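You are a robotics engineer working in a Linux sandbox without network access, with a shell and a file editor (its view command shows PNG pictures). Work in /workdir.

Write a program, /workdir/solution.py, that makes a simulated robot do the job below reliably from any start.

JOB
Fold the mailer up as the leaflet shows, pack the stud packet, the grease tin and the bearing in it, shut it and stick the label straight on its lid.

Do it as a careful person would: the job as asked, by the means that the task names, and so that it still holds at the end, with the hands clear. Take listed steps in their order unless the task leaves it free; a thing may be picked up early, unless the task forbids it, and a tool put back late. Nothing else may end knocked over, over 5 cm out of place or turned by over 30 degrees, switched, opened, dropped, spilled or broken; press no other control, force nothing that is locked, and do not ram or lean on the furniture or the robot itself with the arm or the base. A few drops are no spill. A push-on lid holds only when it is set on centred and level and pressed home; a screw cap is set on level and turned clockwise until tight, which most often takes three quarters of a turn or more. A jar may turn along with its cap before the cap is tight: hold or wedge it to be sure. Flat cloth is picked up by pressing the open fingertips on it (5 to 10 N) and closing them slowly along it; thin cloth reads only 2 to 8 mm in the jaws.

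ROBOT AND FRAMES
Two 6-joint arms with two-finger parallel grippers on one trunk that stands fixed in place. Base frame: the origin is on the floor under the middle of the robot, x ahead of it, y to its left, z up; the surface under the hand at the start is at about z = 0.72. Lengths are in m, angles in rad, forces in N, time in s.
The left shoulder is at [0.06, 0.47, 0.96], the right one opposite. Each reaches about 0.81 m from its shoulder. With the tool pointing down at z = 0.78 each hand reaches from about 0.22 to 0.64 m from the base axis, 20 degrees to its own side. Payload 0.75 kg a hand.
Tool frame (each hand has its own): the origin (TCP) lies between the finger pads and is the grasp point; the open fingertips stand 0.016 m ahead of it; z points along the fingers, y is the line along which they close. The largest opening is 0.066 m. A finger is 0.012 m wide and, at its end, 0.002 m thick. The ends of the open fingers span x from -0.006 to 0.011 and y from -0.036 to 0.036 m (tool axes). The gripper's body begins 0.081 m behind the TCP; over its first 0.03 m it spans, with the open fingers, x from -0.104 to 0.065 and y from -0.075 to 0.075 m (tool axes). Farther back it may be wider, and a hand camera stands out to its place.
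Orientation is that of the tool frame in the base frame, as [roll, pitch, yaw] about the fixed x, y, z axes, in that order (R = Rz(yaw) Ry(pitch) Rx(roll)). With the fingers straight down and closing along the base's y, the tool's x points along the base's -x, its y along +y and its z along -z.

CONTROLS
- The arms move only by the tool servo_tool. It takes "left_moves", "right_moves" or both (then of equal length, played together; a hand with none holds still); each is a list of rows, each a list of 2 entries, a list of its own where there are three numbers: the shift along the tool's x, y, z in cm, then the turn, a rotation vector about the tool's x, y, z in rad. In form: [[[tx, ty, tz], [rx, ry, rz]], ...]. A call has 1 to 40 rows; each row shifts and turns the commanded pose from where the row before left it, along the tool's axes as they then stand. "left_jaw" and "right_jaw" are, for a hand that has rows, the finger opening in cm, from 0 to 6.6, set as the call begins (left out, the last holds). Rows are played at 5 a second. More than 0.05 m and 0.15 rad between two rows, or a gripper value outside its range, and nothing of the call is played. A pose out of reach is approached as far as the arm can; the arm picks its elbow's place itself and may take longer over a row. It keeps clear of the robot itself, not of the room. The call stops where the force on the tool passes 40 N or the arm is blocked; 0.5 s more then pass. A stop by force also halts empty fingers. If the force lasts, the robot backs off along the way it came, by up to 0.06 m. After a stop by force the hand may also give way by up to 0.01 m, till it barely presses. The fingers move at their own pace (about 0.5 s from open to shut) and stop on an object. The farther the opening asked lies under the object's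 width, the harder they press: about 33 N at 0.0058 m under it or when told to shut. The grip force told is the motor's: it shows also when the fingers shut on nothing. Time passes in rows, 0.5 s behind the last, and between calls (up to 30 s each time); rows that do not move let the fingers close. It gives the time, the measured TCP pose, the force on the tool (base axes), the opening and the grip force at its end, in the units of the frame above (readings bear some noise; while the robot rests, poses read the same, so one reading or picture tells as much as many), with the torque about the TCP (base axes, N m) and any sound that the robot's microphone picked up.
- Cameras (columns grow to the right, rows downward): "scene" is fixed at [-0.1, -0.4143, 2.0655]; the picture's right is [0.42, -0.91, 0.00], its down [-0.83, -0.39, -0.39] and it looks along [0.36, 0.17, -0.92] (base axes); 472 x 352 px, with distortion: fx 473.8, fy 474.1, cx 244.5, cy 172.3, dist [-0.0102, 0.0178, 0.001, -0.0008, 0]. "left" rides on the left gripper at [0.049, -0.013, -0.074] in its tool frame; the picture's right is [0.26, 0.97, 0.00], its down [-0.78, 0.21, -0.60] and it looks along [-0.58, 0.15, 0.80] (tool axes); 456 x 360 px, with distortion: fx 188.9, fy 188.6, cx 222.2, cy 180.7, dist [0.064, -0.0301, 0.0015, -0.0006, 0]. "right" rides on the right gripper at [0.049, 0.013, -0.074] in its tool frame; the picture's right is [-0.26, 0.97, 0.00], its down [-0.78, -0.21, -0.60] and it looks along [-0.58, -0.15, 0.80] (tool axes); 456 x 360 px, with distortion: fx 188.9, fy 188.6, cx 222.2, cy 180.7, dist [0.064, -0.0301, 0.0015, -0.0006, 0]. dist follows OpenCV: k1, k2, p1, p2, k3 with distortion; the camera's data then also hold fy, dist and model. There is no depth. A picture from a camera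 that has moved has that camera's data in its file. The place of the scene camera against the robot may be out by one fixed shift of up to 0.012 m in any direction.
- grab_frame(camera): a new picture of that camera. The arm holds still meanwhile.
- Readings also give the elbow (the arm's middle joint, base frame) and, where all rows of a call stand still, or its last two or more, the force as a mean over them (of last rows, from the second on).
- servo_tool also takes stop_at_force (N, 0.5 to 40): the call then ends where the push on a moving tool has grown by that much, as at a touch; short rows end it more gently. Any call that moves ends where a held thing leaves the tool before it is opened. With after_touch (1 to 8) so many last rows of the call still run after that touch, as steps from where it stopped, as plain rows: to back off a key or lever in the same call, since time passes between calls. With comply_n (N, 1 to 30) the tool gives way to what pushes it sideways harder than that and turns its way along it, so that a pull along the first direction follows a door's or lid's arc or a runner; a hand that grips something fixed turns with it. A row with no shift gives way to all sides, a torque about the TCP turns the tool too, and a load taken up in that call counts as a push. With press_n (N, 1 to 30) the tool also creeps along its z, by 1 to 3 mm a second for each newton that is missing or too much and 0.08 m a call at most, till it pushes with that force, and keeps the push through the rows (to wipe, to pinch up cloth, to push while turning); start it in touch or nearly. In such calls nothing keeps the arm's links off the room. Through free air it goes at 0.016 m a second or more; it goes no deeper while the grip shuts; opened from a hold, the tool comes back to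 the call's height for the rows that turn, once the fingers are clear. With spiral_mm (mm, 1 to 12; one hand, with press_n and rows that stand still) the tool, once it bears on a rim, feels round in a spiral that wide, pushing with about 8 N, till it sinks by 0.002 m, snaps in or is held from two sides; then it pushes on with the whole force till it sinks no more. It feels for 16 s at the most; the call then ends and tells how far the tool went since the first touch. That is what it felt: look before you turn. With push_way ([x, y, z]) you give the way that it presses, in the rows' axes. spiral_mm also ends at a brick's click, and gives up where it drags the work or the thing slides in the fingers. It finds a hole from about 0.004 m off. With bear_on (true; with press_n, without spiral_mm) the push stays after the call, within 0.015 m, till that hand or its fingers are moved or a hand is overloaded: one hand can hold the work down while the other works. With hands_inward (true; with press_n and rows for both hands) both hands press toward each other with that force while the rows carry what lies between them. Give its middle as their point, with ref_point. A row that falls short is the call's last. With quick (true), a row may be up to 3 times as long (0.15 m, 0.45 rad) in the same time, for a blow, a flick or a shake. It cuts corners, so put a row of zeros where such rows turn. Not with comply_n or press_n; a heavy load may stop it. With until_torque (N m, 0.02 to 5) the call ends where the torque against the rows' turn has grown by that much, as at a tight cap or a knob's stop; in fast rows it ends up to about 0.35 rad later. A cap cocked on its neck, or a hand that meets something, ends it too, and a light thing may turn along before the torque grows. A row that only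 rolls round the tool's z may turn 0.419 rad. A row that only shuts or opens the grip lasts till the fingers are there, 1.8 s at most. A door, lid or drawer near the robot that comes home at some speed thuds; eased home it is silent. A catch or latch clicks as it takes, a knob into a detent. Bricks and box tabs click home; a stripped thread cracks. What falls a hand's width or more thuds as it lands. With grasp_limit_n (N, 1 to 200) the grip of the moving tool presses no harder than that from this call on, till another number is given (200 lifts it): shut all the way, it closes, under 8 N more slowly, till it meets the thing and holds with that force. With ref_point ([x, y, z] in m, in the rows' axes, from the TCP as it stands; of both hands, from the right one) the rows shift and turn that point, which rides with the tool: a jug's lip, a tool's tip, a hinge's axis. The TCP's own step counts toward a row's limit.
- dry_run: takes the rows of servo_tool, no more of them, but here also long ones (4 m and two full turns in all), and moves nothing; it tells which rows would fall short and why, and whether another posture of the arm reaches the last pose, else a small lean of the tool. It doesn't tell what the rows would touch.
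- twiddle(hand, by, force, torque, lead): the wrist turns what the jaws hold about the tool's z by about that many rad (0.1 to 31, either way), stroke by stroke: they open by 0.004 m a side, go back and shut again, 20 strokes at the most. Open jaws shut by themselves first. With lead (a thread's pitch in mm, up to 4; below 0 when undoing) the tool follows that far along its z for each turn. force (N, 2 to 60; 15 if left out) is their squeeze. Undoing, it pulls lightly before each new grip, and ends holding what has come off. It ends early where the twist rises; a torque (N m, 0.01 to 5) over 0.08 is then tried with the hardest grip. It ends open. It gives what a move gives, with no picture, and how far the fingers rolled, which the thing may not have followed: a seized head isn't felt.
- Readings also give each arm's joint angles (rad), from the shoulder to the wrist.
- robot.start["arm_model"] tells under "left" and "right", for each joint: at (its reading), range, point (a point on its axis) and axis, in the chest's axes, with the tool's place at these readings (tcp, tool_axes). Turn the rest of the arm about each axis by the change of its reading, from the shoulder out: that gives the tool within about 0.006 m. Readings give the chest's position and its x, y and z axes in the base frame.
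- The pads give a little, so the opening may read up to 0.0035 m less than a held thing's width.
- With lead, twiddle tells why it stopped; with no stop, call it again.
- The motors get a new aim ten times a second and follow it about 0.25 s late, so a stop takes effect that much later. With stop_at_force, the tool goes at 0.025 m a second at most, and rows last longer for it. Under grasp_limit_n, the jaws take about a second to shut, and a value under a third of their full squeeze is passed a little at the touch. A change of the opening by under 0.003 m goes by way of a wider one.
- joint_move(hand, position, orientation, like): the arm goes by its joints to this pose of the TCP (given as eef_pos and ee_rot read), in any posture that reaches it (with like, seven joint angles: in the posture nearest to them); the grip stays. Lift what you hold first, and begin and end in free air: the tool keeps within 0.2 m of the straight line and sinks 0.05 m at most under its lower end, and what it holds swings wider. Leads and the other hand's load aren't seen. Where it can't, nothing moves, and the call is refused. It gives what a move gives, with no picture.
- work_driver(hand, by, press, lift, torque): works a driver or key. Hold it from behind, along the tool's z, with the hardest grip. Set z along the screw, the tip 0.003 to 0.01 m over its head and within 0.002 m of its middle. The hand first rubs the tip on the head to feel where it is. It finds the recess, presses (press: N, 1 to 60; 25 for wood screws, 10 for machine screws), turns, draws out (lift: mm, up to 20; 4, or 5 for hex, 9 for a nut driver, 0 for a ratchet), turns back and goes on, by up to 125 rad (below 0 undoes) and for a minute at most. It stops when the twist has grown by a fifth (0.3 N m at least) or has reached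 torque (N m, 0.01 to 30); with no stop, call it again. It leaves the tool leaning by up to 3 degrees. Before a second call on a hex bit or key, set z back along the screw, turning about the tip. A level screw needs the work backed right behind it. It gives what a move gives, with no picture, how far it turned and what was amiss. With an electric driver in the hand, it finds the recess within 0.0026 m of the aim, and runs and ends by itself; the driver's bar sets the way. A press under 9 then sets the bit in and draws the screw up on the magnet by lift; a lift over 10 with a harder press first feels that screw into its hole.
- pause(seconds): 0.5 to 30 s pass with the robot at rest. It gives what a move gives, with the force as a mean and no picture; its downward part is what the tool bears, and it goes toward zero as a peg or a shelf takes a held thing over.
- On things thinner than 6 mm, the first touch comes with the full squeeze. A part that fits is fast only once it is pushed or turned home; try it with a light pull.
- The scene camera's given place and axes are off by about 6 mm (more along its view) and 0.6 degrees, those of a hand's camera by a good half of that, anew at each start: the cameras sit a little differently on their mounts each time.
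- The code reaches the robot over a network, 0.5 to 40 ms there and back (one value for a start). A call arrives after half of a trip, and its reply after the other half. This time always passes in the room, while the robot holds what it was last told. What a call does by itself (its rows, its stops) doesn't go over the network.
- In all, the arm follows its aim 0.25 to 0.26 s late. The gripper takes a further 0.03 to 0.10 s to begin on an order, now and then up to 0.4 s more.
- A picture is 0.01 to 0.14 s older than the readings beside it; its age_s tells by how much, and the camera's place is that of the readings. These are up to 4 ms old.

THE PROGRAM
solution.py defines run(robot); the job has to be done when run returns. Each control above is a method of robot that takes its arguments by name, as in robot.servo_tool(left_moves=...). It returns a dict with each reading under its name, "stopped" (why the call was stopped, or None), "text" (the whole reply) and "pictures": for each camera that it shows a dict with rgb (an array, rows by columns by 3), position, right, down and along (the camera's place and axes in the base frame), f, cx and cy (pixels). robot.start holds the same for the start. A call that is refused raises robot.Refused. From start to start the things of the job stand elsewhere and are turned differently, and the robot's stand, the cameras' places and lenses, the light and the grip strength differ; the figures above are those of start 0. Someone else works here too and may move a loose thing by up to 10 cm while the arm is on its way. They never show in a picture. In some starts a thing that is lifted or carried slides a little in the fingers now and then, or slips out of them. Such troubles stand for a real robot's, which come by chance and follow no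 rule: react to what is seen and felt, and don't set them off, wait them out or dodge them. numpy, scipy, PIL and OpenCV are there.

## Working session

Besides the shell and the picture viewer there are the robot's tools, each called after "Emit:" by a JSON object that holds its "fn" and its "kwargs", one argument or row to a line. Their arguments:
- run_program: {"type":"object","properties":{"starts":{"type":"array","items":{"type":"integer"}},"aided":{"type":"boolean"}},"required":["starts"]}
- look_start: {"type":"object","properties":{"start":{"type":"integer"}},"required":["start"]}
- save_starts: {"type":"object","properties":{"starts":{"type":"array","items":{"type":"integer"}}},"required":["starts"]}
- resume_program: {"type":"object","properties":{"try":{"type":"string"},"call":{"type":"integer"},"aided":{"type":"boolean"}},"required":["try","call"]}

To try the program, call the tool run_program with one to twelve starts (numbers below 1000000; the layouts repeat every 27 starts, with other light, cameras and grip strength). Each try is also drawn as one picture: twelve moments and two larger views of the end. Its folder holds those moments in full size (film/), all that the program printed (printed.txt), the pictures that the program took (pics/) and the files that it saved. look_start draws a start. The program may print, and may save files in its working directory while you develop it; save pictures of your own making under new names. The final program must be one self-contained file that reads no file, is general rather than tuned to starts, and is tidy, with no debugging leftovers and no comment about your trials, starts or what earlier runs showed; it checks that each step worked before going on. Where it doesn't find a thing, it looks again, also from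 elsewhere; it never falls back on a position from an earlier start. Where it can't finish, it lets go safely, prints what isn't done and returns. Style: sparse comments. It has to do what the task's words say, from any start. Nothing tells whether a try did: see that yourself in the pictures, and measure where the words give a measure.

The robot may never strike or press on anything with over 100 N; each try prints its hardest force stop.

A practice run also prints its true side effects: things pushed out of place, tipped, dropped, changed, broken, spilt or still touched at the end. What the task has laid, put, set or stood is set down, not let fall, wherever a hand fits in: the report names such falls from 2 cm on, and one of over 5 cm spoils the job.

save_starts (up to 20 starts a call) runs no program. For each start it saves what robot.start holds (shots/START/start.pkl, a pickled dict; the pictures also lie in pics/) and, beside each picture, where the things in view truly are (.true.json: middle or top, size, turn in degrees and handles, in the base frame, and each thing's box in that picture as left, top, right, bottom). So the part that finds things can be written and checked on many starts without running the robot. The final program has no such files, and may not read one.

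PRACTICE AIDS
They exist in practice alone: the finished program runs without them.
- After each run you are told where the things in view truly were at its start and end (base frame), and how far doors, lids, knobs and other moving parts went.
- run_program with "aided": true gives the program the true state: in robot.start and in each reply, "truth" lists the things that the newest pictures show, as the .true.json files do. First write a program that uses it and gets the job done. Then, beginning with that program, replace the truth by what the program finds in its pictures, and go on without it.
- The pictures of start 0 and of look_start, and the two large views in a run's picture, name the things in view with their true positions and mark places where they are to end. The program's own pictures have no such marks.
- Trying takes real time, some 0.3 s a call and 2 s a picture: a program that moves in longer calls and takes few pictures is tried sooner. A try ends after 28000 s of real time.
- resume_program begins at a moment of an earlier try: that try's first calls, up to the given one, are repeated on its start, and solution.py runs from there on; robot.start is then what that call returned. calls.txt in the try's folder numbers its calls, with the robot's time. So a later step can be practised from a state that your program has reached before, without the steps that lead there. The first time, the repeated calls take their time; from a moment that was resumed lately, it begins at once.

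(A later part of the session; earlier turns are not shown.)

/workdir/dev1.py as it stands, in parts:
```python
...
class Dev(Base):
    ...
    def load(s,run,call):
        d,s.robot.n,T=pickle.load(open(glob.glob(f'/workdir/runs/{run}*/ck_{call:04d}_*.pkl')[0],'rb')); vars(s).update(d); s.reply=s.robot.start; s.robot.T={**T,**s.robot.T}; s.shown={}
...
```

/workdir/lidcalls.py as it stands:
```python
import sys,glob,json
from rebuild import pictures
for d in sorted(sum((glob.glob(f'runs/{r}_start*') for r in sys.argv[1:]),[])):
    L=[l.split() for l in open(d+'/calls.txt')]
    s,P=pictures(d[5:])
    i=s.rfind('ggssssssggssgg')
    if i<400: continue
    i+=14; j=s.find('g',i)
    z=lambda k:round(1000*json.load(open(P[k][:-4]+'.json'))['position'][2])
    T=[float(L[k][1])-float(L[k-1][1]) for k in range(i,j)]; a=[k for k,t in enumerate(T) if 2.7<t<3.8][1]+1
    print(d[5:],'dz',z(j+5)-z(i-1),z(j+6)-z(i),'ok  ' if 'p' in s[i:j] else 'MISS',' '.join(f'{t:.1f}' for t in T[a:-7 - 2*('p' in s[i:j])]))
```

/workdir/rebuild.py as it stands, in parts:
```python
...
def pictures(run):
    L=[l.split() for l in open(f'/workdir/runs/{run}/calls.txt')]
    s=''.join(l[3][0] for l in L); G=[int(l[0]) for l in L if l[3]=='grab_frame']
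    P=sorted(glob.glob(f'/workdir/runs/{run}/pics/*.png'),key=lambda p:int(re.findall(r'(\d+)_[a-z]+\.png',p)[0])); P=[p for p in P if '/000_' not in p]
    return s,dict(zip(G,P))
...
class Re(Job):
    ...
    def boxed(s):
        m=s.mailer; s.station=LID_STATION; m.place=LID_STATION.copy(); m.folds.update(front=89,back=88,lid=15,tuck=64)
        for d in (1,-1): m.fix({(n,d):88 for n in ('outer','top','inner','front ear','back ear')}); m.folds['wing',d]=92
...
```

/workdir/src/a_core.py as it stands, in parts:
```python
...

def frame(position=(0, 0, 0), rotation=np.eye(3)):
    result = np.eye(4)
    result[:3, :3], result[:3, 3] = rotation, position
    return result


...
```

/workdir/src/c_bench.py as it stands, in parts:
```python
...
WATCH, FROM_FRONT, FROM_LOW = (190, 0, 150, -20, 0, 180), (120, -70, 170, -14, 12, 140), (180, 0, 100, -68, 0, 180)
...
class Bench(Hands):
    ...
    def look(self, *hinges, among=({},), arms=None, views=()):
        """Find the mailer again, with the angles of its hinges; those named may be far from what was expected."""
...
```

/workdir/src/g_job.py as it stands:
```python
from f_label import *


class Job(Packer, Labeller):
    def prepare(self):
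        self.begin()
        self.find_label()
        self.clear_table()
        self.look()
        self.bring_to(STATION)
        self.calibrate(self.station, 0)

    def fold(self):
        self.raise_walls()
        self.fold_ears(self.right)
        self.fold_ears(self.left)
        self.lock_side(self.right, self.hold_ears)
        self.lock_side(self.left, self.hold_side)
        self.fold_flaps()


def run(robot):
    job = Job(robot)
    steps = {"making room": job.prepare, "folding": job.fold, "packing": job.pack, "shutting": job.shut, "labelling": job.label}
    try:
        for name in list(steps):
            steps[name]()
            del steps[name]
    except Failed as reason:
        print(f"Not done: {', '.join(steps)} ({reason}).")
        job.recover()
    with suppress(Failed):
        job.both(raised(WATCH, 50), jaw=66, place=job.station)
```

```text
truly, parts that move: mailer right back ear turns from 90 (shut) to 0 (open) degrees: 0 at the start, -3.5 to 162.2 on the way, 89.8 at the end; mailer back wall turns from 90 (shut) to 0 (open) degrees: -0 at the start, -0 to 91.3 on the way, 91.3 at the end; mailer right lid wing turns from 90 (shut) to 0 (open) degrees: 0 at the start, -13.1 to 172 on the way, 94.4 at the end; mailer lid turns from 90 (shut) to 0 (open) degrees: -0 at the start, -3.1 to 91.5 on the way, 91.4 at the end; mailer right outer wall turns from 90 (shut) to 0 (open) degrees: -0 at the start, -5.4 to 90.5 on the way, 89.6 at the end; mailer left inner wall turns from 90 (shut) to 0 (open) degrees: -0 at the start, -0 to 108.7 on the way, 92 at the end; mailer right wall top turns from 90 (shut) to 0 (open) degrees: -0 at the start, -0.5 to 98.1 on the way, 87.9 at the end; mailer left wall top turns from 90 (shut) to 0 (open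) degrees: -0 at the start, -0.6 to 91.5 on the way, 87.3 at the end

start 102: the program ran to its end; ended at 1196 s after 651 calls; force stops 0; side effects: none; picture: runs/117_start102/film.png
truly, at the start (base frame, m): mailer middle [0.258, -0.075, 0.721], turned -103.0 degrees; stud packet middle [0.277, 0.275, 0.728], turned 90.0 degrees; mailer inside top [0.262, -0.076, 0.723], turned -103.0 degrees; grease tin middle [0.48, 0.131, 0.728], turned 3.0 degrees; bearing middle [0.392, 0.319, 0.728], turned 155.0 degrees; label middle [0.228, -0.466, 0.795], turned -53.0 degrees; mailer right lid wing middle [0.393, -0.209, 0.721], turned to 0.0 degrees (shut 90.0, open 0.0); mailer lid middle [0.416, -0.112, 0.721], turned to -0.0 degrees (shut 90.0, open 0.0); mailer right back ear middle [0.312, -0.198, 0.721], turned to 0.0 degrees (shut 90.0, open 0.0); mailer tuck flap middle [0.491, -0.13, 0.721], turned to -0.0 degrees (shut 90.0, open 0.0); mailer back wall middle [0.338, -0.094, 0.721], turned to -0.0 degrees (shut 90.0, open 0.0); mailer left inner wall middle [0.3, 0.106, 0.721], turned to -0.0 degrees (shut 90.0, open 0.0); mailer right outer wall middle [0.231, -0.191, 0.721], turned to -0.0 degrees (shut 90.0, open 0.0); mailer left wall top middle [0.292, 0.073, 0.721], turned to -0.0 degrees (shut 90.0, open 0.0); mailer right wall top middle [0.223, -0.224, 0.721], turned to -0.0 degrees (shut 90.0, open 0.0); mailer left lid wing middle [0.438, -0.016, 0.721], turned to 0.0 degrees (shut 90.0, open 0.0)
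truly, at the end (base frame, m): label middle [0.349, 0.033, 0.782], turned -91.0 degrees; mailer right wall top middle [0.346, -0.03, 0.783], turned to 87.9 degrees (shut 90.0, open 0.0); mailer left wall top middle [0.346, 0.141, 0.783], turned to 87.7 degrees (shut 90.0, open 0.0); mailer right outer wall middle [0.346, -0.033, 0.752], turned to 89.5 degrees (shut 90.0, open 0.0); mailer right lid wing middle [0.347, -0.02, 0.758], turned to 93.2 degrees (shut 90.0, open 0.0); mailer right inner wall middle [0.346, -0.026, 0.753], turned to 91.4 degrees (shut 90.0, open 0.0); mailer left lid wing middle [0.348, 0.131, 0.758], turned to 93.3 degrees (shut 90.0, open 0.0); mailer left inner wall middle [0.346, 0.137, 0.753], turned to 91.6 degrees (shut 90.0, open 0.0); mailer lid middle [0.346, 0.055, 0.78], turned to 91.4 degrees (shut 90.0, open 0.0); mailer back wall middle [0.397, 0.055, 0.752], turned to 91.3 degrees (shut 90.0, open 0.0); mailer tuck flap middle [0.297, 0.056, 0.751], turned to 88.2 degrees (shut 90.0, open 0.0); mailer front wall middle [0.294, 0.056, 0.752], turned to 88.8 degrees (shut 90.0, open 0.0); spacer bush middle [0.308, 0.55, 0.731], turned -90.0 degrees; label feeder middle [0.265, -0.439, 0.757], turned -54.0 degrees; leaflet middle [0.546, -0.479, 0.863], turned -88.0 degrees; punch plate middle [0.208, 0.56, 0.746], turned -90.0 degrees
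truly, parts that move: mailer right lid wing turns from 90 (shut) to 0 (open) degrees: 0 at the start, -4.6 to 172 on the way, 93.2 at the end; mailer lid turns from 90 (shut) to 0 (open) degrees: -0 at the start, -3.1 to 91.4 on the way, 91.4 at the end; mailer right back ear turns from 90 (shut) to 0 (open) degrees: 0 at the start, -4.3 to 157.9 on the way, 89.5 at the end; mailer tuck flap turns from 90 (shut) to 0 (open) degrees: -0 at the start, -0 to 123.1 on the way, 88.2 at the end; mailer back wall turns from 90 (shut) to 0 (open) degrees: -0 at the start, -0.1 to 91.3 on the way, 91.3 at the end; mailer left inner wall turns from 90 (shut) to 0 (open) degrees: -0 at the start, -0 to 109.1 on the way, 91.6 at the end; mailer right outer wall turns from 90 (shut) to 0 (open) degrees: -0 at the start, -4.6 to 90.5 on the way, 89.5 at the end; mailer left wall top turns from 90 (shut) to 0 (open) degrees: -0 at the start, -0.7 to 91.8 on the way, 87.7 at the end

start 104: the program ran to its end; ended at 1316 s after 733 calls; force stops 3, the hardest at 40 N; side effects: none; picture: runs/117_start104/film.png
truly, at the start (base frame, m): mailer middle [0.274, -0.126, 0.721], turned -106.0 degrees; stud packet middle [0.275, 0.254, 0.728], turned 13.0 degrees; mailer inside top [0.278, -0.128, 0.723], turned -106.0 degrees; grease tin middle [0.466, 0.143, 0.728], turned -34.0 degrees; bearing middle [0.38, 0.15, 0.728], turned -147.0 degrees; label middle [0.339, -0.402, 0.795], turned -120.0 degrees; mailer left inner wall middle [0.327, 0.052, 0.721], turned to -0.0 degrees (shut 90.0, open 0.0); mailer left wall top middle [0.318, 0.02, 0.721], turned to -0.0 degrees (shut 90.0, open 0.0); mailer left back ear middle [0.382, -0.046, 0.721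], turned to 0.0 degrees (shut 90.0, open 0.0); mailer left outer wall middle [0.308, -0.012, 0.721], turned to -0.0 degrees (shut 90.0, open 0.0); mailer back wall middle [0.353, -0.15, 0.721], turned to -0.0 degrees (shut 90.0, open 0.0); mailer lid middle [0.43, -0.172, 0.721], turned to -0.0 degrees (shut 90.0, open 0.0); mailer right back ear middle [0.321, -0.252, 0.721], turned to 0.0 degrees (shut 90.0, open 0.0); mailer right lid wing middle [0.402, -0.268, 0.721], turned to 0.0 degrees (shut 90.0, open 0.0); mailer left lid wing middle [0.458, -0.077, 0.721], turned to 0.0 degrees (shut 90.0, open 0.0); mailer tuck flap middle [0.504, -0.194, 0.721], turned to -0.0 degrees (shut 90.0, open 0.0)
truly, at the end (base frame, m): mailer middle [0.447, 0.054, 0.721], turned -86.0 degrees; stud packet middle [0.439, 0.087, 0.731], turned -175.0 degrees; mailer inside top [0.451, 0.054, 0.723], turned -86.0 degrees; grease tin middle [0.469, 0.019, 0.731], turned 135.0 degrees; bearing middle [0.423, 0.03, 0.731], turned -178.0 degrees; label middle [0.339, -0.402, 0.795], turned -120.0 degrees; mailer left lid wing middle [0.47, 0.131, 0.828], turned to 94.6 degrees (shut 90.0, open 0.0); mailer right lid wing middle [0.481, -0.019, 0.828], turned to 95.2 degrees (shut 90.0, open 0.0); mailer right wall top middle [0.453, -0.031, 0.783], turned to 89.0 degrees (shut 90.0, open 0.0); mailer left wall top middle [0.441, 0.139, 0.783], turned to 90.3 degrees (shut 90.0, open 0.0); mailer tuck flap middle [0.471, 0.056, 0.899], turned to 37.1 degrees (shut 90.0, open 0.0); mailer right front ear middle [0.421, -0.033, 0.753], turned to 89.4 degrees (shut 90.0, open 0.0); mailer left front ear middle [0.409, 0.137, 0.753], turned to 89.4 degrees (shut 90.0, open 0.0);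 mailer right outer wall middle [0.453, -0.034, 0.752], turned to 89.5 degrees (shut 90.0, open 0.0); mailer left outer wall middle [0.441, 0.142, 0.752], turned to 89.5 degrees (shut 90.0, open 0.0); mailer right inner wall middle [0.453, -0.027, 0.753], turned to 90.3 degrees (shut 90.0, open 0.0)
truly, parts that move: mailer left inner wall turns from 90 (shut) to 0 (open) degrees: -0 at the start, -0 to 109 on the way, 89 at the end; mailer left wall top turns from 90 (shut) to 0 (open) degrees: -0 at the start, -1 to 97.9 on the way, 90.3 at the end; mailer left back ear turns from 90 (shut) to 0 (open) degrees: 0 at the start, -4.5 to 160.8 on the way, 89.4 at the end; mailer left outer wall turns from 90 (shut) to 0 (open) degrees: -0 at the start, -0.1 to 90.5 on the way, 89.5 at the end; mailer back wall turns from 90 (shut) to 0 (open) degrees: -0 at the start, -0.1 to 91.3 on the way, 83.7 at the end; mailer lid turns from 90 (shut) to 0 (open) degrees: -0 at the start, -3.1 to 94.7 on the way, 15.1 at the end; mailer right back ear turns from 90 (shut) to 0 (open) degrees: 0 at the start, -4.5 to 157.8 on the way, 89.4 at the end; mailer right lid wing turns from 90 (shut) to 0 (open) degrees: 0 at the start, -8 to 172 on the way, 95.2 at the end
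Not done: shutting, labelling (the lid doesn't stay shut).

start 106: the program ran to its end; ended at 1204 s after 657 calls; force stops 0; side effects: none; picture: runs/117_start106/film.png
truly, at the start (base frame, m): mailer middle [0.341, -0.088, 0.721], turned -121.0 degrees; stud packet middle [0.311, 0.148, 0.728], turned -71.0 degrees; mailer inside top [0.344, -0.09, 0.723], turned -121.0 degrees; grease tin middle [0.562, 0.012, 0.728], turned 122.0 degrees; bearing middle [0.427, 0.239, 0.728], turned -169.0 degrees; label middle [0.389, -0.446, 0.795], turned -71.0 degrees; mailer right back ear middle [0.354, -0.222, 0.721], turned to 0.0 degrees (shut 90.0, open 0.0); mailer right lid wing middle [0.428, -0.257, 0.721], turned to 0.0 degrees (shut 90.0, open 0.0); mailer back wall middle [0.411, -0.131, 0.721], turned to -0.0 degrees (shut 90.0, open 0.0); mailer right outer wall middle [0.279, -0.19, 0.721], turned to -0.0 degrees (shut 90.0, open 0.0); mailer lid middle [0.48, -0.172, 0.721], turned to -0.0 degrees (shut 90.0, open 0.0); mailer right wall top middle [0.262, -0.219, 0.721], turned to -0.0 degrees (shut 90.0, open 0.0); mailer right inner wall middle [0.245, -0.247, 0.721], turned to -0.0 degrees (shut 90.0, open 0.0); label feeder middle [0.432, -0.431, 0.757], turned -71.0 degrees; mailer tuck flap middle [0.545, -0.212, 0.721], turned to -0.0 degrees (shut 90.0, open 0.0); mailer left front ear middle [0.327, 0.046, 0.721], turned to -0.0 degrees (shut 90.0, open 0.0)
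truly, at the end (base frame, m): mailer middle [0.345, 0.053, 0.721], turned -87.0 degrees; label middle [0.346, 0.033, 0.782], turned -87.0 degrees; mailer right wall top middle [0.35, -0.032, 0.783], turned to 87.0 degrees (shut 90.0, open 0.0); mailer left wall top middle [0.341, 0.138, 0.783], turned to 87.6 degrees (shut 90.0, open 0.0); mailer right outer wall middle [0.35, -0.035, 0.752], turned to 89.6 degrees (shut 90.0, open 0.0); mailer right lid wing middle [0.351, -0.022, 0.758], turned to 94.8 degrees (shut 90.0, open 0.0); mailer right inner wall middle [0.35, -0.028, 0.753], turned to 92.4 degrees (shut 90.0, open 0.0); mailer left outer wall middle [0.341, 0.142, 0.752], turned to 89.5 degrees (shut 90.0, open 0.0); mailer left lid wing middle [0.343, 0.129, 0.758], turned to 94.0 degrees (shut 90.0, open 0.0); mailer left inner wall middle [0.341, 0.134, 0.753], turned to 91.7 degrees (shut 90.0, open 0.0); mailer lid middle [0.346, 0.053, 0.78], turned to 91.4 degrees (shut 90.0, open 0.0); mailer back wall middle [0.396, 0.056, 0.752], turned to 91.3 degrees (shut 90.0, open 0.0); mailer tuck flap middle [0.297, 0.05, 0.751], turned to 88.2 degrees (shut 90.0, open 0.0); mailer front wall middle [0.294, 0.05, 0.752], turned to 89.1 degrees (shut 90.0, open 0.0); spacer bush middle [0.358, 0.5, 0.731], turned -90.0 degrees; label feeder middle [0.431, -0.431, 0.757], turned -71.0 degrees
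truly, parts that move: mailer right back ear turns from 90 (shut) to 0 (open) degrees: 0 at the start, -3.9 to 159.8 on the way, 89.5 at the end; mailer right lid wing turns from 90 (shut) to 0 (open) degrees: 0 at the start, -4.4 to 172 on the way, 94.8 at the end; mailer back wall turns from 90 (shut) to 0 (open) degrees: -0 at the start, -0.1 to 91.3 on the way, 91.3 at the end; mailer right outer wall turns from 90 (shut) to 0 (open) degrees: -0 at the start, -5.3 to 90.4 on the way, 89.6 at the end; mailer lid turns from 90 (shut) to 0 (open) degrees: -0 at the start, -3.1 to 91.4 on the way, 91.4 at the end; mailer right wall top turns from 90 (shut) to 0 (open) degrees: -0 at the start, -0.7 to 97.5 on the way, 87 at the end; mailer right inner wall turns from 90 (shut) to 0 (open) degrees: -0 at the start, -0 to 105.5 on the way, 92.4 at the end; mailer tuck flap turns from 90 (shut) to 0 (open) degrees: -0 at the start, -0 to 124.7 on the way, 88.2 at the end

start 107: the program ran to its end; ended at 1508 s after 840 calls; force stops 0; side effects: none; picture: runs/117_start107/film.png
truly, at the start (base frame, m): mailer middle [0.263, -0.113, 0.721], turned -96.0 degrees; stud packet middle [0.523, 0.064, 0.728], turned -93.0 degrees; mailer inside top [0.267, -0.113, 0.723], turned -96.0 degrees; grease tin middle [0.322, 0.217, 0.728], turned -59.0 degrees; bearing middle [0.452, 0.058, 0.728], turned 53.0 degrees; label middle [0.287, -0.48, 0.795], turned -115.0 degrees; mailer right back ear middle [0.332, -0.228, 0.721], turned to 0.0 degrees (shut 90.0, open 0.0); mailer right lid wing middle [0.414, -0.228, 0.721], turned to 0.0 degrees (shut 90.0, open 0.0); mailer right inner wall middle [0.244, -0.297, 0.721], turned to -0.0 degrees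 (shut 90.0, open 0.0); mailer right wall top middle [0.247, -0.265, 0.721], turned to -0.0 degrees (shut 90.0, open 0.0); mailer right outer wall middle [0.251, -0.231, 0.721], turned to -0.0 degrees (shut 90.0, open 0.0); label feeder middle [0.328, -0.499, 0.757], turned -115.0 degrees; mailer left inner wall middle [0.282, 0.072, 0.721], turned to -0.0 degrees (shut 90.0, open 0.0); mailer left wall top middle [0.279, 0.039, 0.721], turned to -0.0 degrees (shut 90.0, open 0.0); leaflet middle [0.573, -0.496, 0.863], turned -102.0 degrees; mailer left back ear middle [0.354, -0.014, 0.721], turned to 0.0 degrees (shut 90.0, open 0.0)
truly, at the end (base frame, m): mailer middle [0.477, 0.053, 0.721], turned -79.0 degrees; stud packet middle [0.473, 0.082, 0.731], turned 6.0 degrees; mailer inside top [0.481, 0.053, 0.723], turned -79.0 degrees; grease tin middle [0.503, 0.031, 0.731], turned -88.0 degrees; bearing middle [0.454, 0.026, 0.731], turned 159.0 degrees; label middle [0.287, -0.48, 0.795], turned -115.0 degrees; mailer left lid wing middle [0.465, 0.127, 0.792], turned to 94.1 degrees (shut 90.0, open 0.0); mailer left wall top middle [0.462, 0.137, 0.783], turned to 87.0 degrees (shut 90.0, open 0.0); mailer tuck flap middle [0.43, 0.044, 0.854], turned to -2.8 degrees (shut 90.0, open 0.0); mailer right lid wing middle [0.493, -0.021, 0.792], turned to 93.9 degrees (shut 90.0, open 0.0); mailer right wall top middle [0.493, -0.031, 0.783], turned to 88.0 degrees (shut 90.0, open 0.0); mailer left front ear middle [0.43, 0.13, 0.753], turned to 89.4 degrees (shut 90.0, open 0.0); mailer right front ear middle [0.461, -0.037, 0.753], turned to 89.4 degrees (shut 90.0, open 0.0); mailer left outer wall middle [0.461, 0.14, 0.752], turned to 89.5 degrees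 (shut 90.0, open 0.0); mailer left inner wall middle [0.462, 0.133, 0.753], turned to 92.3 degrees (shut 90.0, open 0.0); mailer right outer wall middle [0.494, -0.034, 0.752], turned to 89.5 degrees (shut 90.0, open 0.0)
truly, parts that move: mailer right back ear turns from 90 (shut) to 0 (open) degrees: 0 at the start, -5 to 159 on the way, 89.4 at the end; mailer right lid wing turns from 90 (shut) to 0 (open) degrees: 0 at the start, -9.3 to 172 on the way, 93.9 at the end; mailer right inner wall turns from 90 (shut) to 0 (open) degrees: -0 at the start, -0 to 103.4 on the way, 91.3 at the end; mailer right wall top turns from 90 (shut) to 0 (open) degrees: -0 at the start, -0.5 to 98.1 on the way, 88 at the end; mailer right outer wall turns from 90 (shut) to 0 (open) degrees: -0 at the start, -3.3 to 90.5 on the way, 89.5 at the end; mailer left inner wall turns from 90 (shut) to 0 (open) degrees: -0 at the start, -0 to 110.3 on the way, 92.3 at the end; mailer left wall top turns from 90 (shut) to 0 (open) degrees: -0 at the start, -0.4 to 93.4 on the way, 87 at the end; mailer left back ear turns from 90 (shut) to 0 (open) degrees: 0 at the start, -5 to 162.8 on the way, 89.4 at the end
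Not done: shutting, labelling (the lid doesn't stay shut).

start 110: the program ran to its end; ended at 1224 s after 678 calls; force stops 0; side effects: none; picture: runs/117_start110/film.png
truly, at the start (base frame, m): mailer middle [0.304, -0.015, 0.721], turned -96.0 degrees; stud packet middle [0.252, 0.296, 0.728], turned -146.0 degrees; mailer inside top [0.308, -0.015, 0.723], turned -96.0 degrees; grease tin middle [0.475, 0.259, 0.728], turned -122.0 degrees; bearing middle [0.42, 0.137, 0.728], turned 145.0 degrees; label middle [0.411, -0.496, 0.795], turned -84.0 degrees; mailer right back ear middle [0.373, -0.131, 0.721], turned to 0.0 degrees (shut 90.0, open 0.0); mailer right lid wing middle [0.455, -0.131, 0.721], turned to 0.0 degrees (shut 90.0, open 0.0); mailer left inner wall middle [0.324, 0.17, 0.721], turned to -0.0 degrees (shut 90.0, open 0.0); mailer right outer wall middle [0.291, -0.133, 0.721], turned to -0.0 degrees (shut 90.0, open 0.0); mailer right wall top middle [0.288, -0.167, 0.721], turned to -0.0 degrees (shut 90.0, open 0.0); mailer back wall middle [0.386, -0.024, 0.721], turned to -0.0 degrees (shut 90.0, open 0.0); mailer left wall top middle [0.321, 0.137, 0.721], turned to -0.0 degrees (shut 90.0, open 0.0); mailer lid middle [0.466, -0.032, 0.721], turned to -0.0 degrees (shut 90.0, open 0.0); mailer right inner wall middle [0.284, -0.2, 0.721], turned to -0.0 degrees (shut 90.0, open 0.0); mailer left back ear middle [0.396, 0.083, 0.721], turned to 0.0 degrees (shut 90.0, open 0.0)
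truly, at the end (base frame, m): label middle [0.356, 0.042, 0.783], turned -77.0 degrees; mailer right wall top middle [0.371, -0.021, 0.783], turned to 88.3 degrees (shut 90.0, open 0.0); mailer left wall top middle [0.333, 0.145, 0.783], turned to 89.1 degrees (shut 90.0, open 0.0); mailer right outer wall middle [0.372, -0.024, 0.752], turned to 89.5 degrees (shut 90.0, open 0.0); mailer right lid wing middle [0.369, -0.011, 0.759], turned to 93.5 degrees (shut 90.0, open 0.0); mailer right inner wall middle [0.37, -0.017, 0.753], turned to 91.0 degrees (shut 90.0, open 0.0); mailer left lid wing middle [0.336, 0.136, 0.759], turned to 93.6 degrees (shut 90.0, open 0.0); mailer left inner wall middle [0.334, 0.142, 0.753], turned to 90.2 degrees (shut 90.0, open 0.0); mailer lid middle [0.352, 0.062, 0.782], turned to 89.8 degrees (shut 90.0, open 0.0); mailer back wall middle [0.401, 0.074, 0.752], turned to 91.3 degrees (shut 90.0, open 0.0); mailer tuck flap middle [0.304, 0.051, 0.754], turned to 89.8 degrees (shut 90.0, open 0.0); mailer front wall middle [0.301, 0.051, 0.752], turned to 88.8 degrees (shut 90.0, open 0.0); spacer bush middle [0.358, 0.5, 0.731], turned -90.0 degrees; punch plate middle [0.258, 0.51, 0.746], turned -90.0 degrees; spacer bush middle [0.358, 0.57, 0.731], turned -90.0 degrees; label feeder middle [0.456, -0.491, 0.757], turned -85.0 degrees
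truly, parts that move: mailer right back ear turns from 90 (shut) to 0 (open) degrees: 0 at the start, -5.6 to 158.1 on the way, 89.5 at the end; mailer right lid wing turns from 90 (shut) to 0 (open) degrees: 0 at the start, -7.9 to 172 on the way, 93.5 at the end; mailer left inner wall turns from 90 (shut) to 0 (open) degrees: -0 at the start, -0 to 110.2 on the way, 90.2 at the end; mailer right outer wall turns from 90 (shut) to 0 (open) degrees: -0 at the start, -2.1 to 90.4 on the way, 89.5 at the end; mailer right wall top turns from 90 (shut) to 0 (open) degrees: -0 at the start, -0.6 to 98.2 on the way, 88.3 at the end; mailer back wall turns from 90 (shut) to 0 (open) degrees: -0 at the start, -0 to 91.3 on the way, 91.3 at the end; mailer left wall top turns from 90 (shut) to 0 (open) degrees: -0 at the start, -0.9 to 94.5 on the way, 89.1 at the end; mailer lid turns from 90 (shut) to 0 (open) degrees: -0 at the start, -3 to 91.4 on the way, 89.8 at the end

start 120: the program ran to its end; ended at 1231 s after 676 calls; force stops 0; side effects: none; picture: runs/117_start120/film.png
truly, at the start (base frame, m): mailer middle [0.308, -0.155, 0.721], turned -78.0 degrees; stud packet middle [0.469, 0.206, 0.728], turned -116.0 degrees; mailer inside top [0.312, -0.154, 0.723], turned -78.0 degrees; grease tin middle [0.351, 0.119, 0.728], turned -58.0 degrees; bearing middle [0.431, 0.095, 0.728], turned 130.0 degrees; label middle [0.362, -0.467, 0.795], turned -79.0 degrees; label feeder middle [0.406, -0.458, 0.757], turned -79.0 degrees; mailer right inner wall middle [0.346, -0.337, 0.721], turned to -0.0 degrees (shut 90.0, open 0.0); mailer right wall top middle [0.34, -0.305, 0.721], turned to -0.0 degrees (shut 90.0, open 0.0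); mailer right back ear middle [0.409, -0.244, 0.721], turned to 0.0 degrees (shut 90.0, open 0.0); mailer right outer wall middle [0.333, -0.272, 0.721], turned to -0.0 degrees (shut 90.0, open 0.0); leaflet middle [0.613, -0.481, 0.863], turned -86.0 degrees; mailer left inner wall middle [0.27, 0.027, 0.721], turned to -0.0 degrees (shut 90.0, open 0.0); mailer right lid wing middle [0.488, -0.219, 0.721], turned to 0.0 degrees (shut 90.0, open 0.0); mailer left wall top middle [0.277, -0.006, 0.721], turned to -0.0 degrees (shut 90.0, open 0.0); mailer left outer wall middle [0.284, -0.039, 0.721], turned to -0.0 degrees (shut 90.0, open 0.0)
truly, at the end (base frame, m): mailer middle [0.349, 0.048, 0.721], turned -84.0 degrees; label middle [0.352, 0.026, 0.782], turned -85.0 degrees; mailer right wall top middle [0.357, -0.036, 0.783], turned to 88.5 degrees (shut 90.0, open 0.0); mailer left wall top middle [0.34, 0.133, 0.782], turned to 91.3 degrees (shut 90.0, open 0.0); mailer right outer wall middle [0.358, -0.04, 0.752], turned to 89.5 degrees (shut 90.0, open 0.0); mailer right lid wing middle [0.358, -0.026, 0.758], turned to 94.8 degrees (shut 90.0, open 0.0); mailer right inner wall middle [0.357, -0.033, 0.753], turned to 90.8 degrees (shut 90.0, open 0.0); mailer left outer wall middle [0.339, 0.136, 0.752], turned to 89.5 degrees (shut 90.0, open 0.0); mailer left lid wing middle [0.342, 0.123, 0.758], turned to 94.4 degrees (shut 90.0, open 0.0); mailer left inner wall middle [0.34, 0.129, 0.753], turned to 88.0 degrees (shut 90.0, open 0.0); mailer lid middle [0.349, 0.048, 0.78], turned to 91.7 degrees (shut 90.0, open 0.0); mailer back wall middle [0.399, 0.054, 0.752], turned to 91.0 degrees (shut 90.0, open 0.0); mailer tuck flap middle [0.3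, 0.043, 0.751], turned to 87.8 degrees (shut 90.0, open 0.0); mailer front wall middle [0.297, 0.043, 0.752], turned to 89.1 degrees (shut 90.0, open 0.0); spacer bush middle [0.358, 0.5, 0.731], turned -90.0 degrees; punch plate middle [0.258, 0.51, 0.746], turned -90.0 degrees
truly, parts that move: mailer right inner wall turns from 90 (shut) to 0 (open) degrees: -0 at the start, -0 to 111.9 on the way, 90.8 at the end; mailer right wall top turns from 90 (shut) to 0 (open) degrees: -0 at the start, -0.6 to 93.7 on the way, 88.5 at the end; mailer right back ear turns from 90 (shut) to 0 (open) degrees: 0 at the start, -5.6 to 153.2 on the way, 89.5 at the end; mailer right outer wall turns from 90 (shut) to 0 (open) degrees: -0 at the start, -4.3 to 90.4 on the way, 89.5 at the end; mailer left inner wall turns from 90 (shut) to 0 (open) degrees: -0 at the start, -0 to 109.3 on the way, 88 at the end; mailer right lid wing turns from 90 (shut) to 0 (open) degrees: 0 at the start, -6.6 to 172 on the way, 94.8 at the end; mailer left wall top turns from 90 (shut) to 0 (open) degrees: -0 at the start, -0.9 to 98.3 on the way, 91.3 at the end; mailer left outer wall turns from 90 (shut) to 0 (open) degrees: -0 at the start, -0.1 to 90.6 on the way, 89.5 at the end
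```

Emit:
{"fn": "save_starts", "kwargs": {
  "starts": [104,107,54,76,98,100,101,102,106,110,120]
}}

```text
shots/104: start.pkl, pics/000_scene.true.json, pics/000_right.true.json, pics/000_left.true.json
shots/107: start.pkl, pics/000_scene.true.json, pics/000_right.true.json, pics/000_left.true.json
shots/54: start.pkl, pics/000_scene.true.json, pics/000_right.true.json, pics/000_left.true.json
shots/76: start.pkl, pics/000_scene.true.json, pics/000_right.true.json, pics/000_left.true.json
shots/98: start.pkl, pics/000_scene.true.json, pics/000_right.true.json, pics/000_left.true.json
shots/100: start.pkl, pics/000_scene.true.json, pics/000_right.true.json, pics/000_left.true.json
shots/101: start.pkl, pics/000_scene.true.json, pics/000_right.true.json, pics/000_left.true.json
shots/102: start.pkl, pics/000_scene.true.json, pics/000_right.true.json, pics/000_left.true.json
shots/106: start.pkl, pics/000_scene.true.json, pics/000_right.true.json, pics/000_left.true.json
shots/110: start.pkl, pics/000_scene.true.json, pics/000_right.true.json, pics/000_left.true.json
shots/120: start.pkl, pics/000_scene.true.json, pics/000_right.true.json, pics/000_left.true.json
```

```bash
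cd /workdir; nproc; sed -i "s/i=s.rfind('ggssssssggssgg')/i=s.find('ggssssssggssgg',500)/; s/print(d\[5:\],'dz'/print(d[5:],i,j+6,'dz'/" lidcalls.py; python3 - <<'E'
import glob,json,cv2,numpy as np
from rebuild import pictures
rows=[]
for d in sorted(glob.glob('runs/117_*')):
    L=[l.split() for l in open(d+'/calls.txt')]; s,P=pictures(d[5:]); i=s.find('ggssssssggssgg',500)+14; j=s.find('g',i)
    print(d[5:],i,j+6,' '.join(f"{float(L[k][1])-float(L[k-1][1]):.1f}"+('' if s[k]=='s' else s[k]) for k in range(i,j)), s.count('j'))
    if d.split('start')[1] in ('68','104','107'):
        print('   ',s[i:]); k=s.find('ggssgg',j+6)
        rows.append(np.hstack([cv2.resize(cv2.imread(P[n])[20:200,110:340][::-1,::-1],None,fx=1.3,fy=1.3,interpolation=cv2.INTER_CUBIC) for n in (i-5,j+1,j+2,j+6,k+1)]))
cv2.imwrite('v/lid.png',(255*(np.vstack(rows)/255.)**0.7).astype(np.uint8))
E
```

```text
2
117_start100 595 630 4.6 0.8 0.8 0.7 1.4 3.5 3.0 1.0 0.7 0.8 1.2 1.2 1.4 1.7 1.3 0.8 0.8 1.6 1.6 2.2 1.1 1.2 0.7 15.6p 2.1 1.6 2.4 5.8 0.9 4
117_start101 602 636 4.7 0.7 0.7 0.7 1.3 3.4 2.9 0.9 0.7 1.2 0.9 1.7 1.0 0.7 0.7 1.4 0.7 0.7 2.1 1.1 1.2 0.7 15.5p 2.2 1.7 2.4 5.8 0.9 4
117_start102 554 583 4.7 0.7 0.7 0.8 1.3 3.5 2.9 0.9 1.2 1.1 1.3 1.2 0.8 2.2 1.1 1.1 0.8 15.5p 2.1 1.6 2.3 5.8 1.0 2
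117_start104 554 588 4.8 0.7 0.7 0.8 1.3 3.3 3.0 0.9 1.2 0.8 0.9 0.7 0.8 1.1 1.2 0.7 0.7 0.7 2.2 1.1 1.1 0.8 15.5p 2.1 1.6 2.3 5.6 0.9 10
    sssssssssssssssssssssspsssssggssggsssssssssssssggssggsssssssssssssssssssssssspsssssggssggsssssssssssssggssggssssssssssjssjssggssggsssssssjssjssggssggsssssssssjssjssggssggssssjssjs
117_start106 556 589 4.7 0.7 0.9 0.8 1.3 3.4 2.9 0.9 0.8 0.7 1.3 0.7 0.7 1.2 1.1 1.2 0.7 2.1 1.2 1.1 0.8 15.5p 2.1 1.6 2.3 5.8 1.0 2
117_start107 546 579 4.5 0.7 0.7 0.8 1.3 3.3 3.0 0.9 1.1 0.8 0.9 0.7 1.2 1.1 0.8 0.8 0.7 2.1 1.1 1.2 0.7 15.5p 2.1 1.6 2.3 5.4 0.9 16
    ssssssssssssssssssssspsssssggssggsssssssssssssggssggsssssssssssssggssggssssssssssssssssssssssspsssssggssggsssssssssssssggssggssssssssssssssssssssssspsssssggssggssssssssssssjssjssggssggssssssssssssjssjssggssggssssjssjssggssggssssssssssssjssjssggssggsssssssssjssjssggssggssssjssjssggssggssssjssjs
117_start110 547 577 4.7 0.7 0.7 0.8 1.4 3.3 3.0 0.9 1.1 1.4 1.6 0.8 1.2 1.6 2.0 1.4 2.1 1.1 1.2 2.1 1.5 2.3 5.6 0.9 2
117_start120 576 611 4.7 0.7 0.8 0.7 1.3 3.4 2.9 0.9 0.8 0.7 1.1 0.7 0.8 0.9 1.1 0.7 0.8 1.1 0.7 2.1 1.2 1.1 0.7 15.5p 2.2 1.5 2.3 5.8 0.9 2
117_start54 581 608 4.8 1.3 3.5 3.0 0.9 0.7 1.2 1.1 1.1 1.1 0.8 2.2 1.1 1.1 0.8 15.5p 2.1 1.5 2.4 5.8 0.9 4
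117_start68 541 572 4.8 0.8 1.3 3.4 3.1 1.0 1.1 1.2 1.1 0.8 0.7 1.4 0.8 0.8 0.7 2.1 1.1 1.2 0.7 15.6p 2.1 1.6 2.3 5.6 1.0 4
    ssssssssssssssssssspsssssggssggsssssssssssssggssggssssssssssssssssssssssspsssssggssggsssssssssssssggssggsssssssssssssssssssssssspsssssggssggsssssssssssssggssggsssssssssssssssssssspsssssggssggsssssssssssssggssggssssssssssssssssssssssssspsssssggssggssssjssjs
117_start76 540 572 4.8 0.7 0.8 0.7 1.4 3.3 3.0 1.0 1.1 1.2 1.1 0.8 1.1 0.8 0.7 0.8 2.3 1.2 1.2 0.7 15.5p 2.2 1.6 2.3 5.8 0.9 2
117_start98 574 609 4.7 0.7 0.7 0.7 1.4 3.3 2.9 1.0 0.7 1.2 1.2 0.8 0.7 1.1 0.7 0.7 1.7 1.1 0.9 2.2 1.1 1.1 0.7 15.5p 2.2 1.5 2.3 5.8 0.9 2
```

View /workdir/v/lid.png

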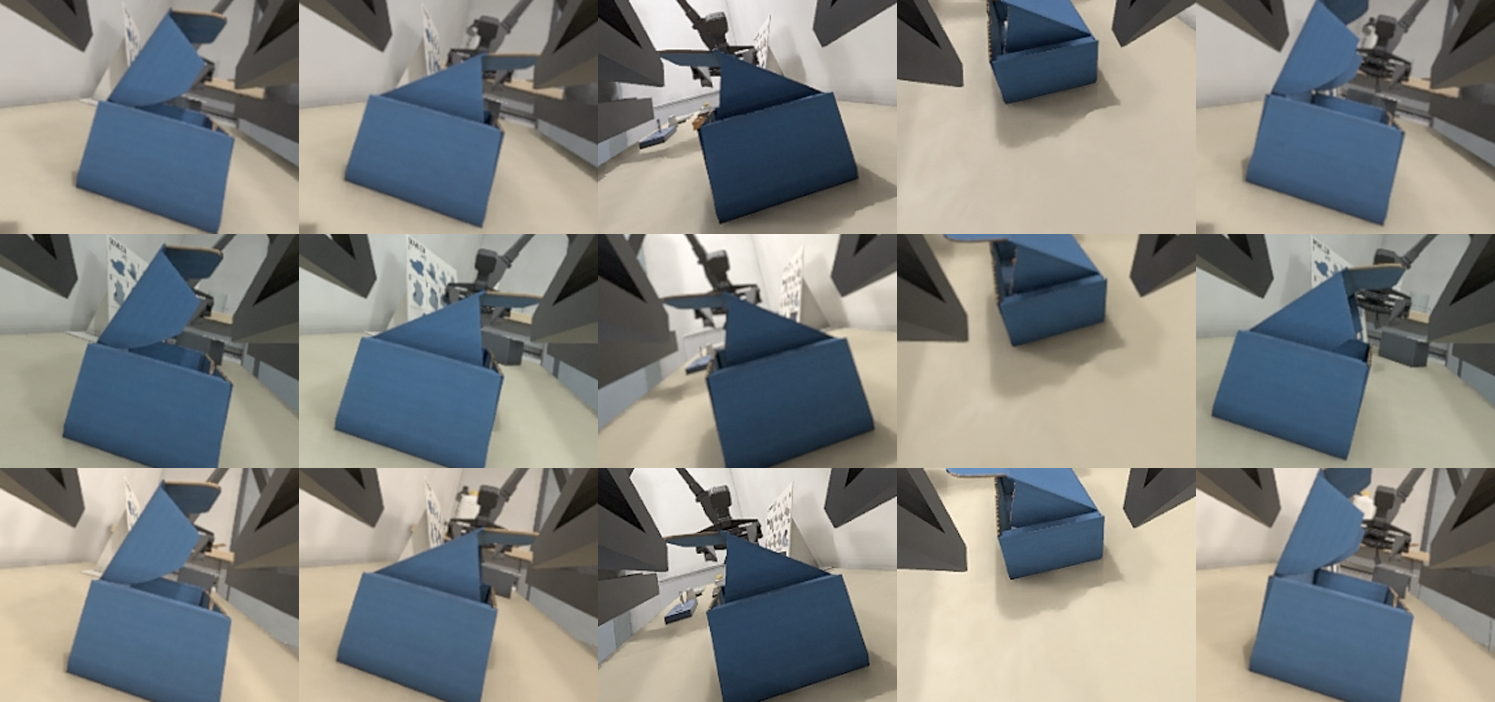

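```bash
cd /workdir && cat > moved.py <<'E'
from rebuild import *
for d in sys.argv[1:]:
    try:
        g=Re(d[5:]); g.boxed(); s=g.seq; i=s.find('ggssssssggssgg',500)+14; j=s.find('g',i)+6; o=[]
        for c in (i,j):
            g.n=c-7; g.look('lid','tuck',views=[FROM_LOW]); o.append(np.r_[g.mailer.place,[g.mailer.folds[k] for k in ('front','back','lid','tuck')]]); g.mailer.folds.update({"lid": 91, "tuck": 88, ("wing", -1): 90, ("wing", 1): 90})
        z=lambda k:round(1000*json.load(open(g.P[k][:-4]+'.json'))['position'][2])
        print(d[5:],o[0],'moved',(o[1]-o[0])[:3],o[1][3:],'dz',z(j-1)-z(i-1),z(j)-z(i),flush=True)
    except Exception as e: print(d,repr(e))
E
ls -d runs/117_* | OMP_NUM_THREADS=1 xargs -P2 -n6 python3 moved.py
```

```text
117_start110 [396.2  55.9 -90.7  89.7  91.3  17.8  64.1] moved [-13.4   4.7   7.4] [89.8 92.  23.9 77.8] dz 0 0
117_start100 [384.4  46.3 -89.1  88.6  91.7  18.1  64.9] moved [ 2.4 -1.   0.5] [88.1 91.7 87.8 89.3] dz 9 7
117_start120 [373.8  53.1 -89.8  87.7  91.6  20.3  64.4] moved [11.4 -0.1 -1.2] [86.7 91.8 87.9 80.7] dz 0 0
117_start101 [381.4  55.5 -90.5  89.4  91.1  19.7  64.4] moved [ 3.6 -0.7  0.8] [89.5 92.  88.2 83. ] dz 5 11
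117_start54 [381.6  52.7 -89.8  89.7  91.7  17.6  63.6] moved [-0.2  0.2  0.2] [89.5 91.9 88.3 89.6] dz -1 0
117_start102 [379.4  54.9 -92.3  88.5  91.1  18.2  62. ] moved [ 1.1 -1.7 -1. ] [88.5 92.1 87.4 89.7] dz 1 1
117_start68 [390.   52.  -92.   89.7  91.6  17.5  63.5] moved [20.8  1.7 -1.8] [89.8 92.3 53.4 28.4] dz 0 0
117_start104 [396.8  54.5 -91.   89.3  91.6  19.5  64.7] moved [21.7  0.3 -0.8] [88.1 92.  53.6 22.7] dz 0 0
117_start76 [388.7  53.8 -90.9  88.9  91.5  17.5  63.6] moved [11.1  1.2 -0.2] [86.  91.8 87.4 89.8] dz 0 0
117_start106 [382.   52.4 -88.5  89.1  91.5  17.9  64.1] moved [-0.4  0.6  0.2] [89.2 91.9 88.1 89.5] dz 1 0
117_start98 [388.6  52.4 -89.4  88.5  91.2  17.7  64. ] moved [-0.8  0.9  0.5] [88.  91.7 88.  89.6] dz 2 0
117_start107 [385.1  48.2 -85.6  88.7  91.3  19.4  64.1] moved [19.8  2.2  0.6] [88.8 91.6 53.8 27.1] dz 3 2
```

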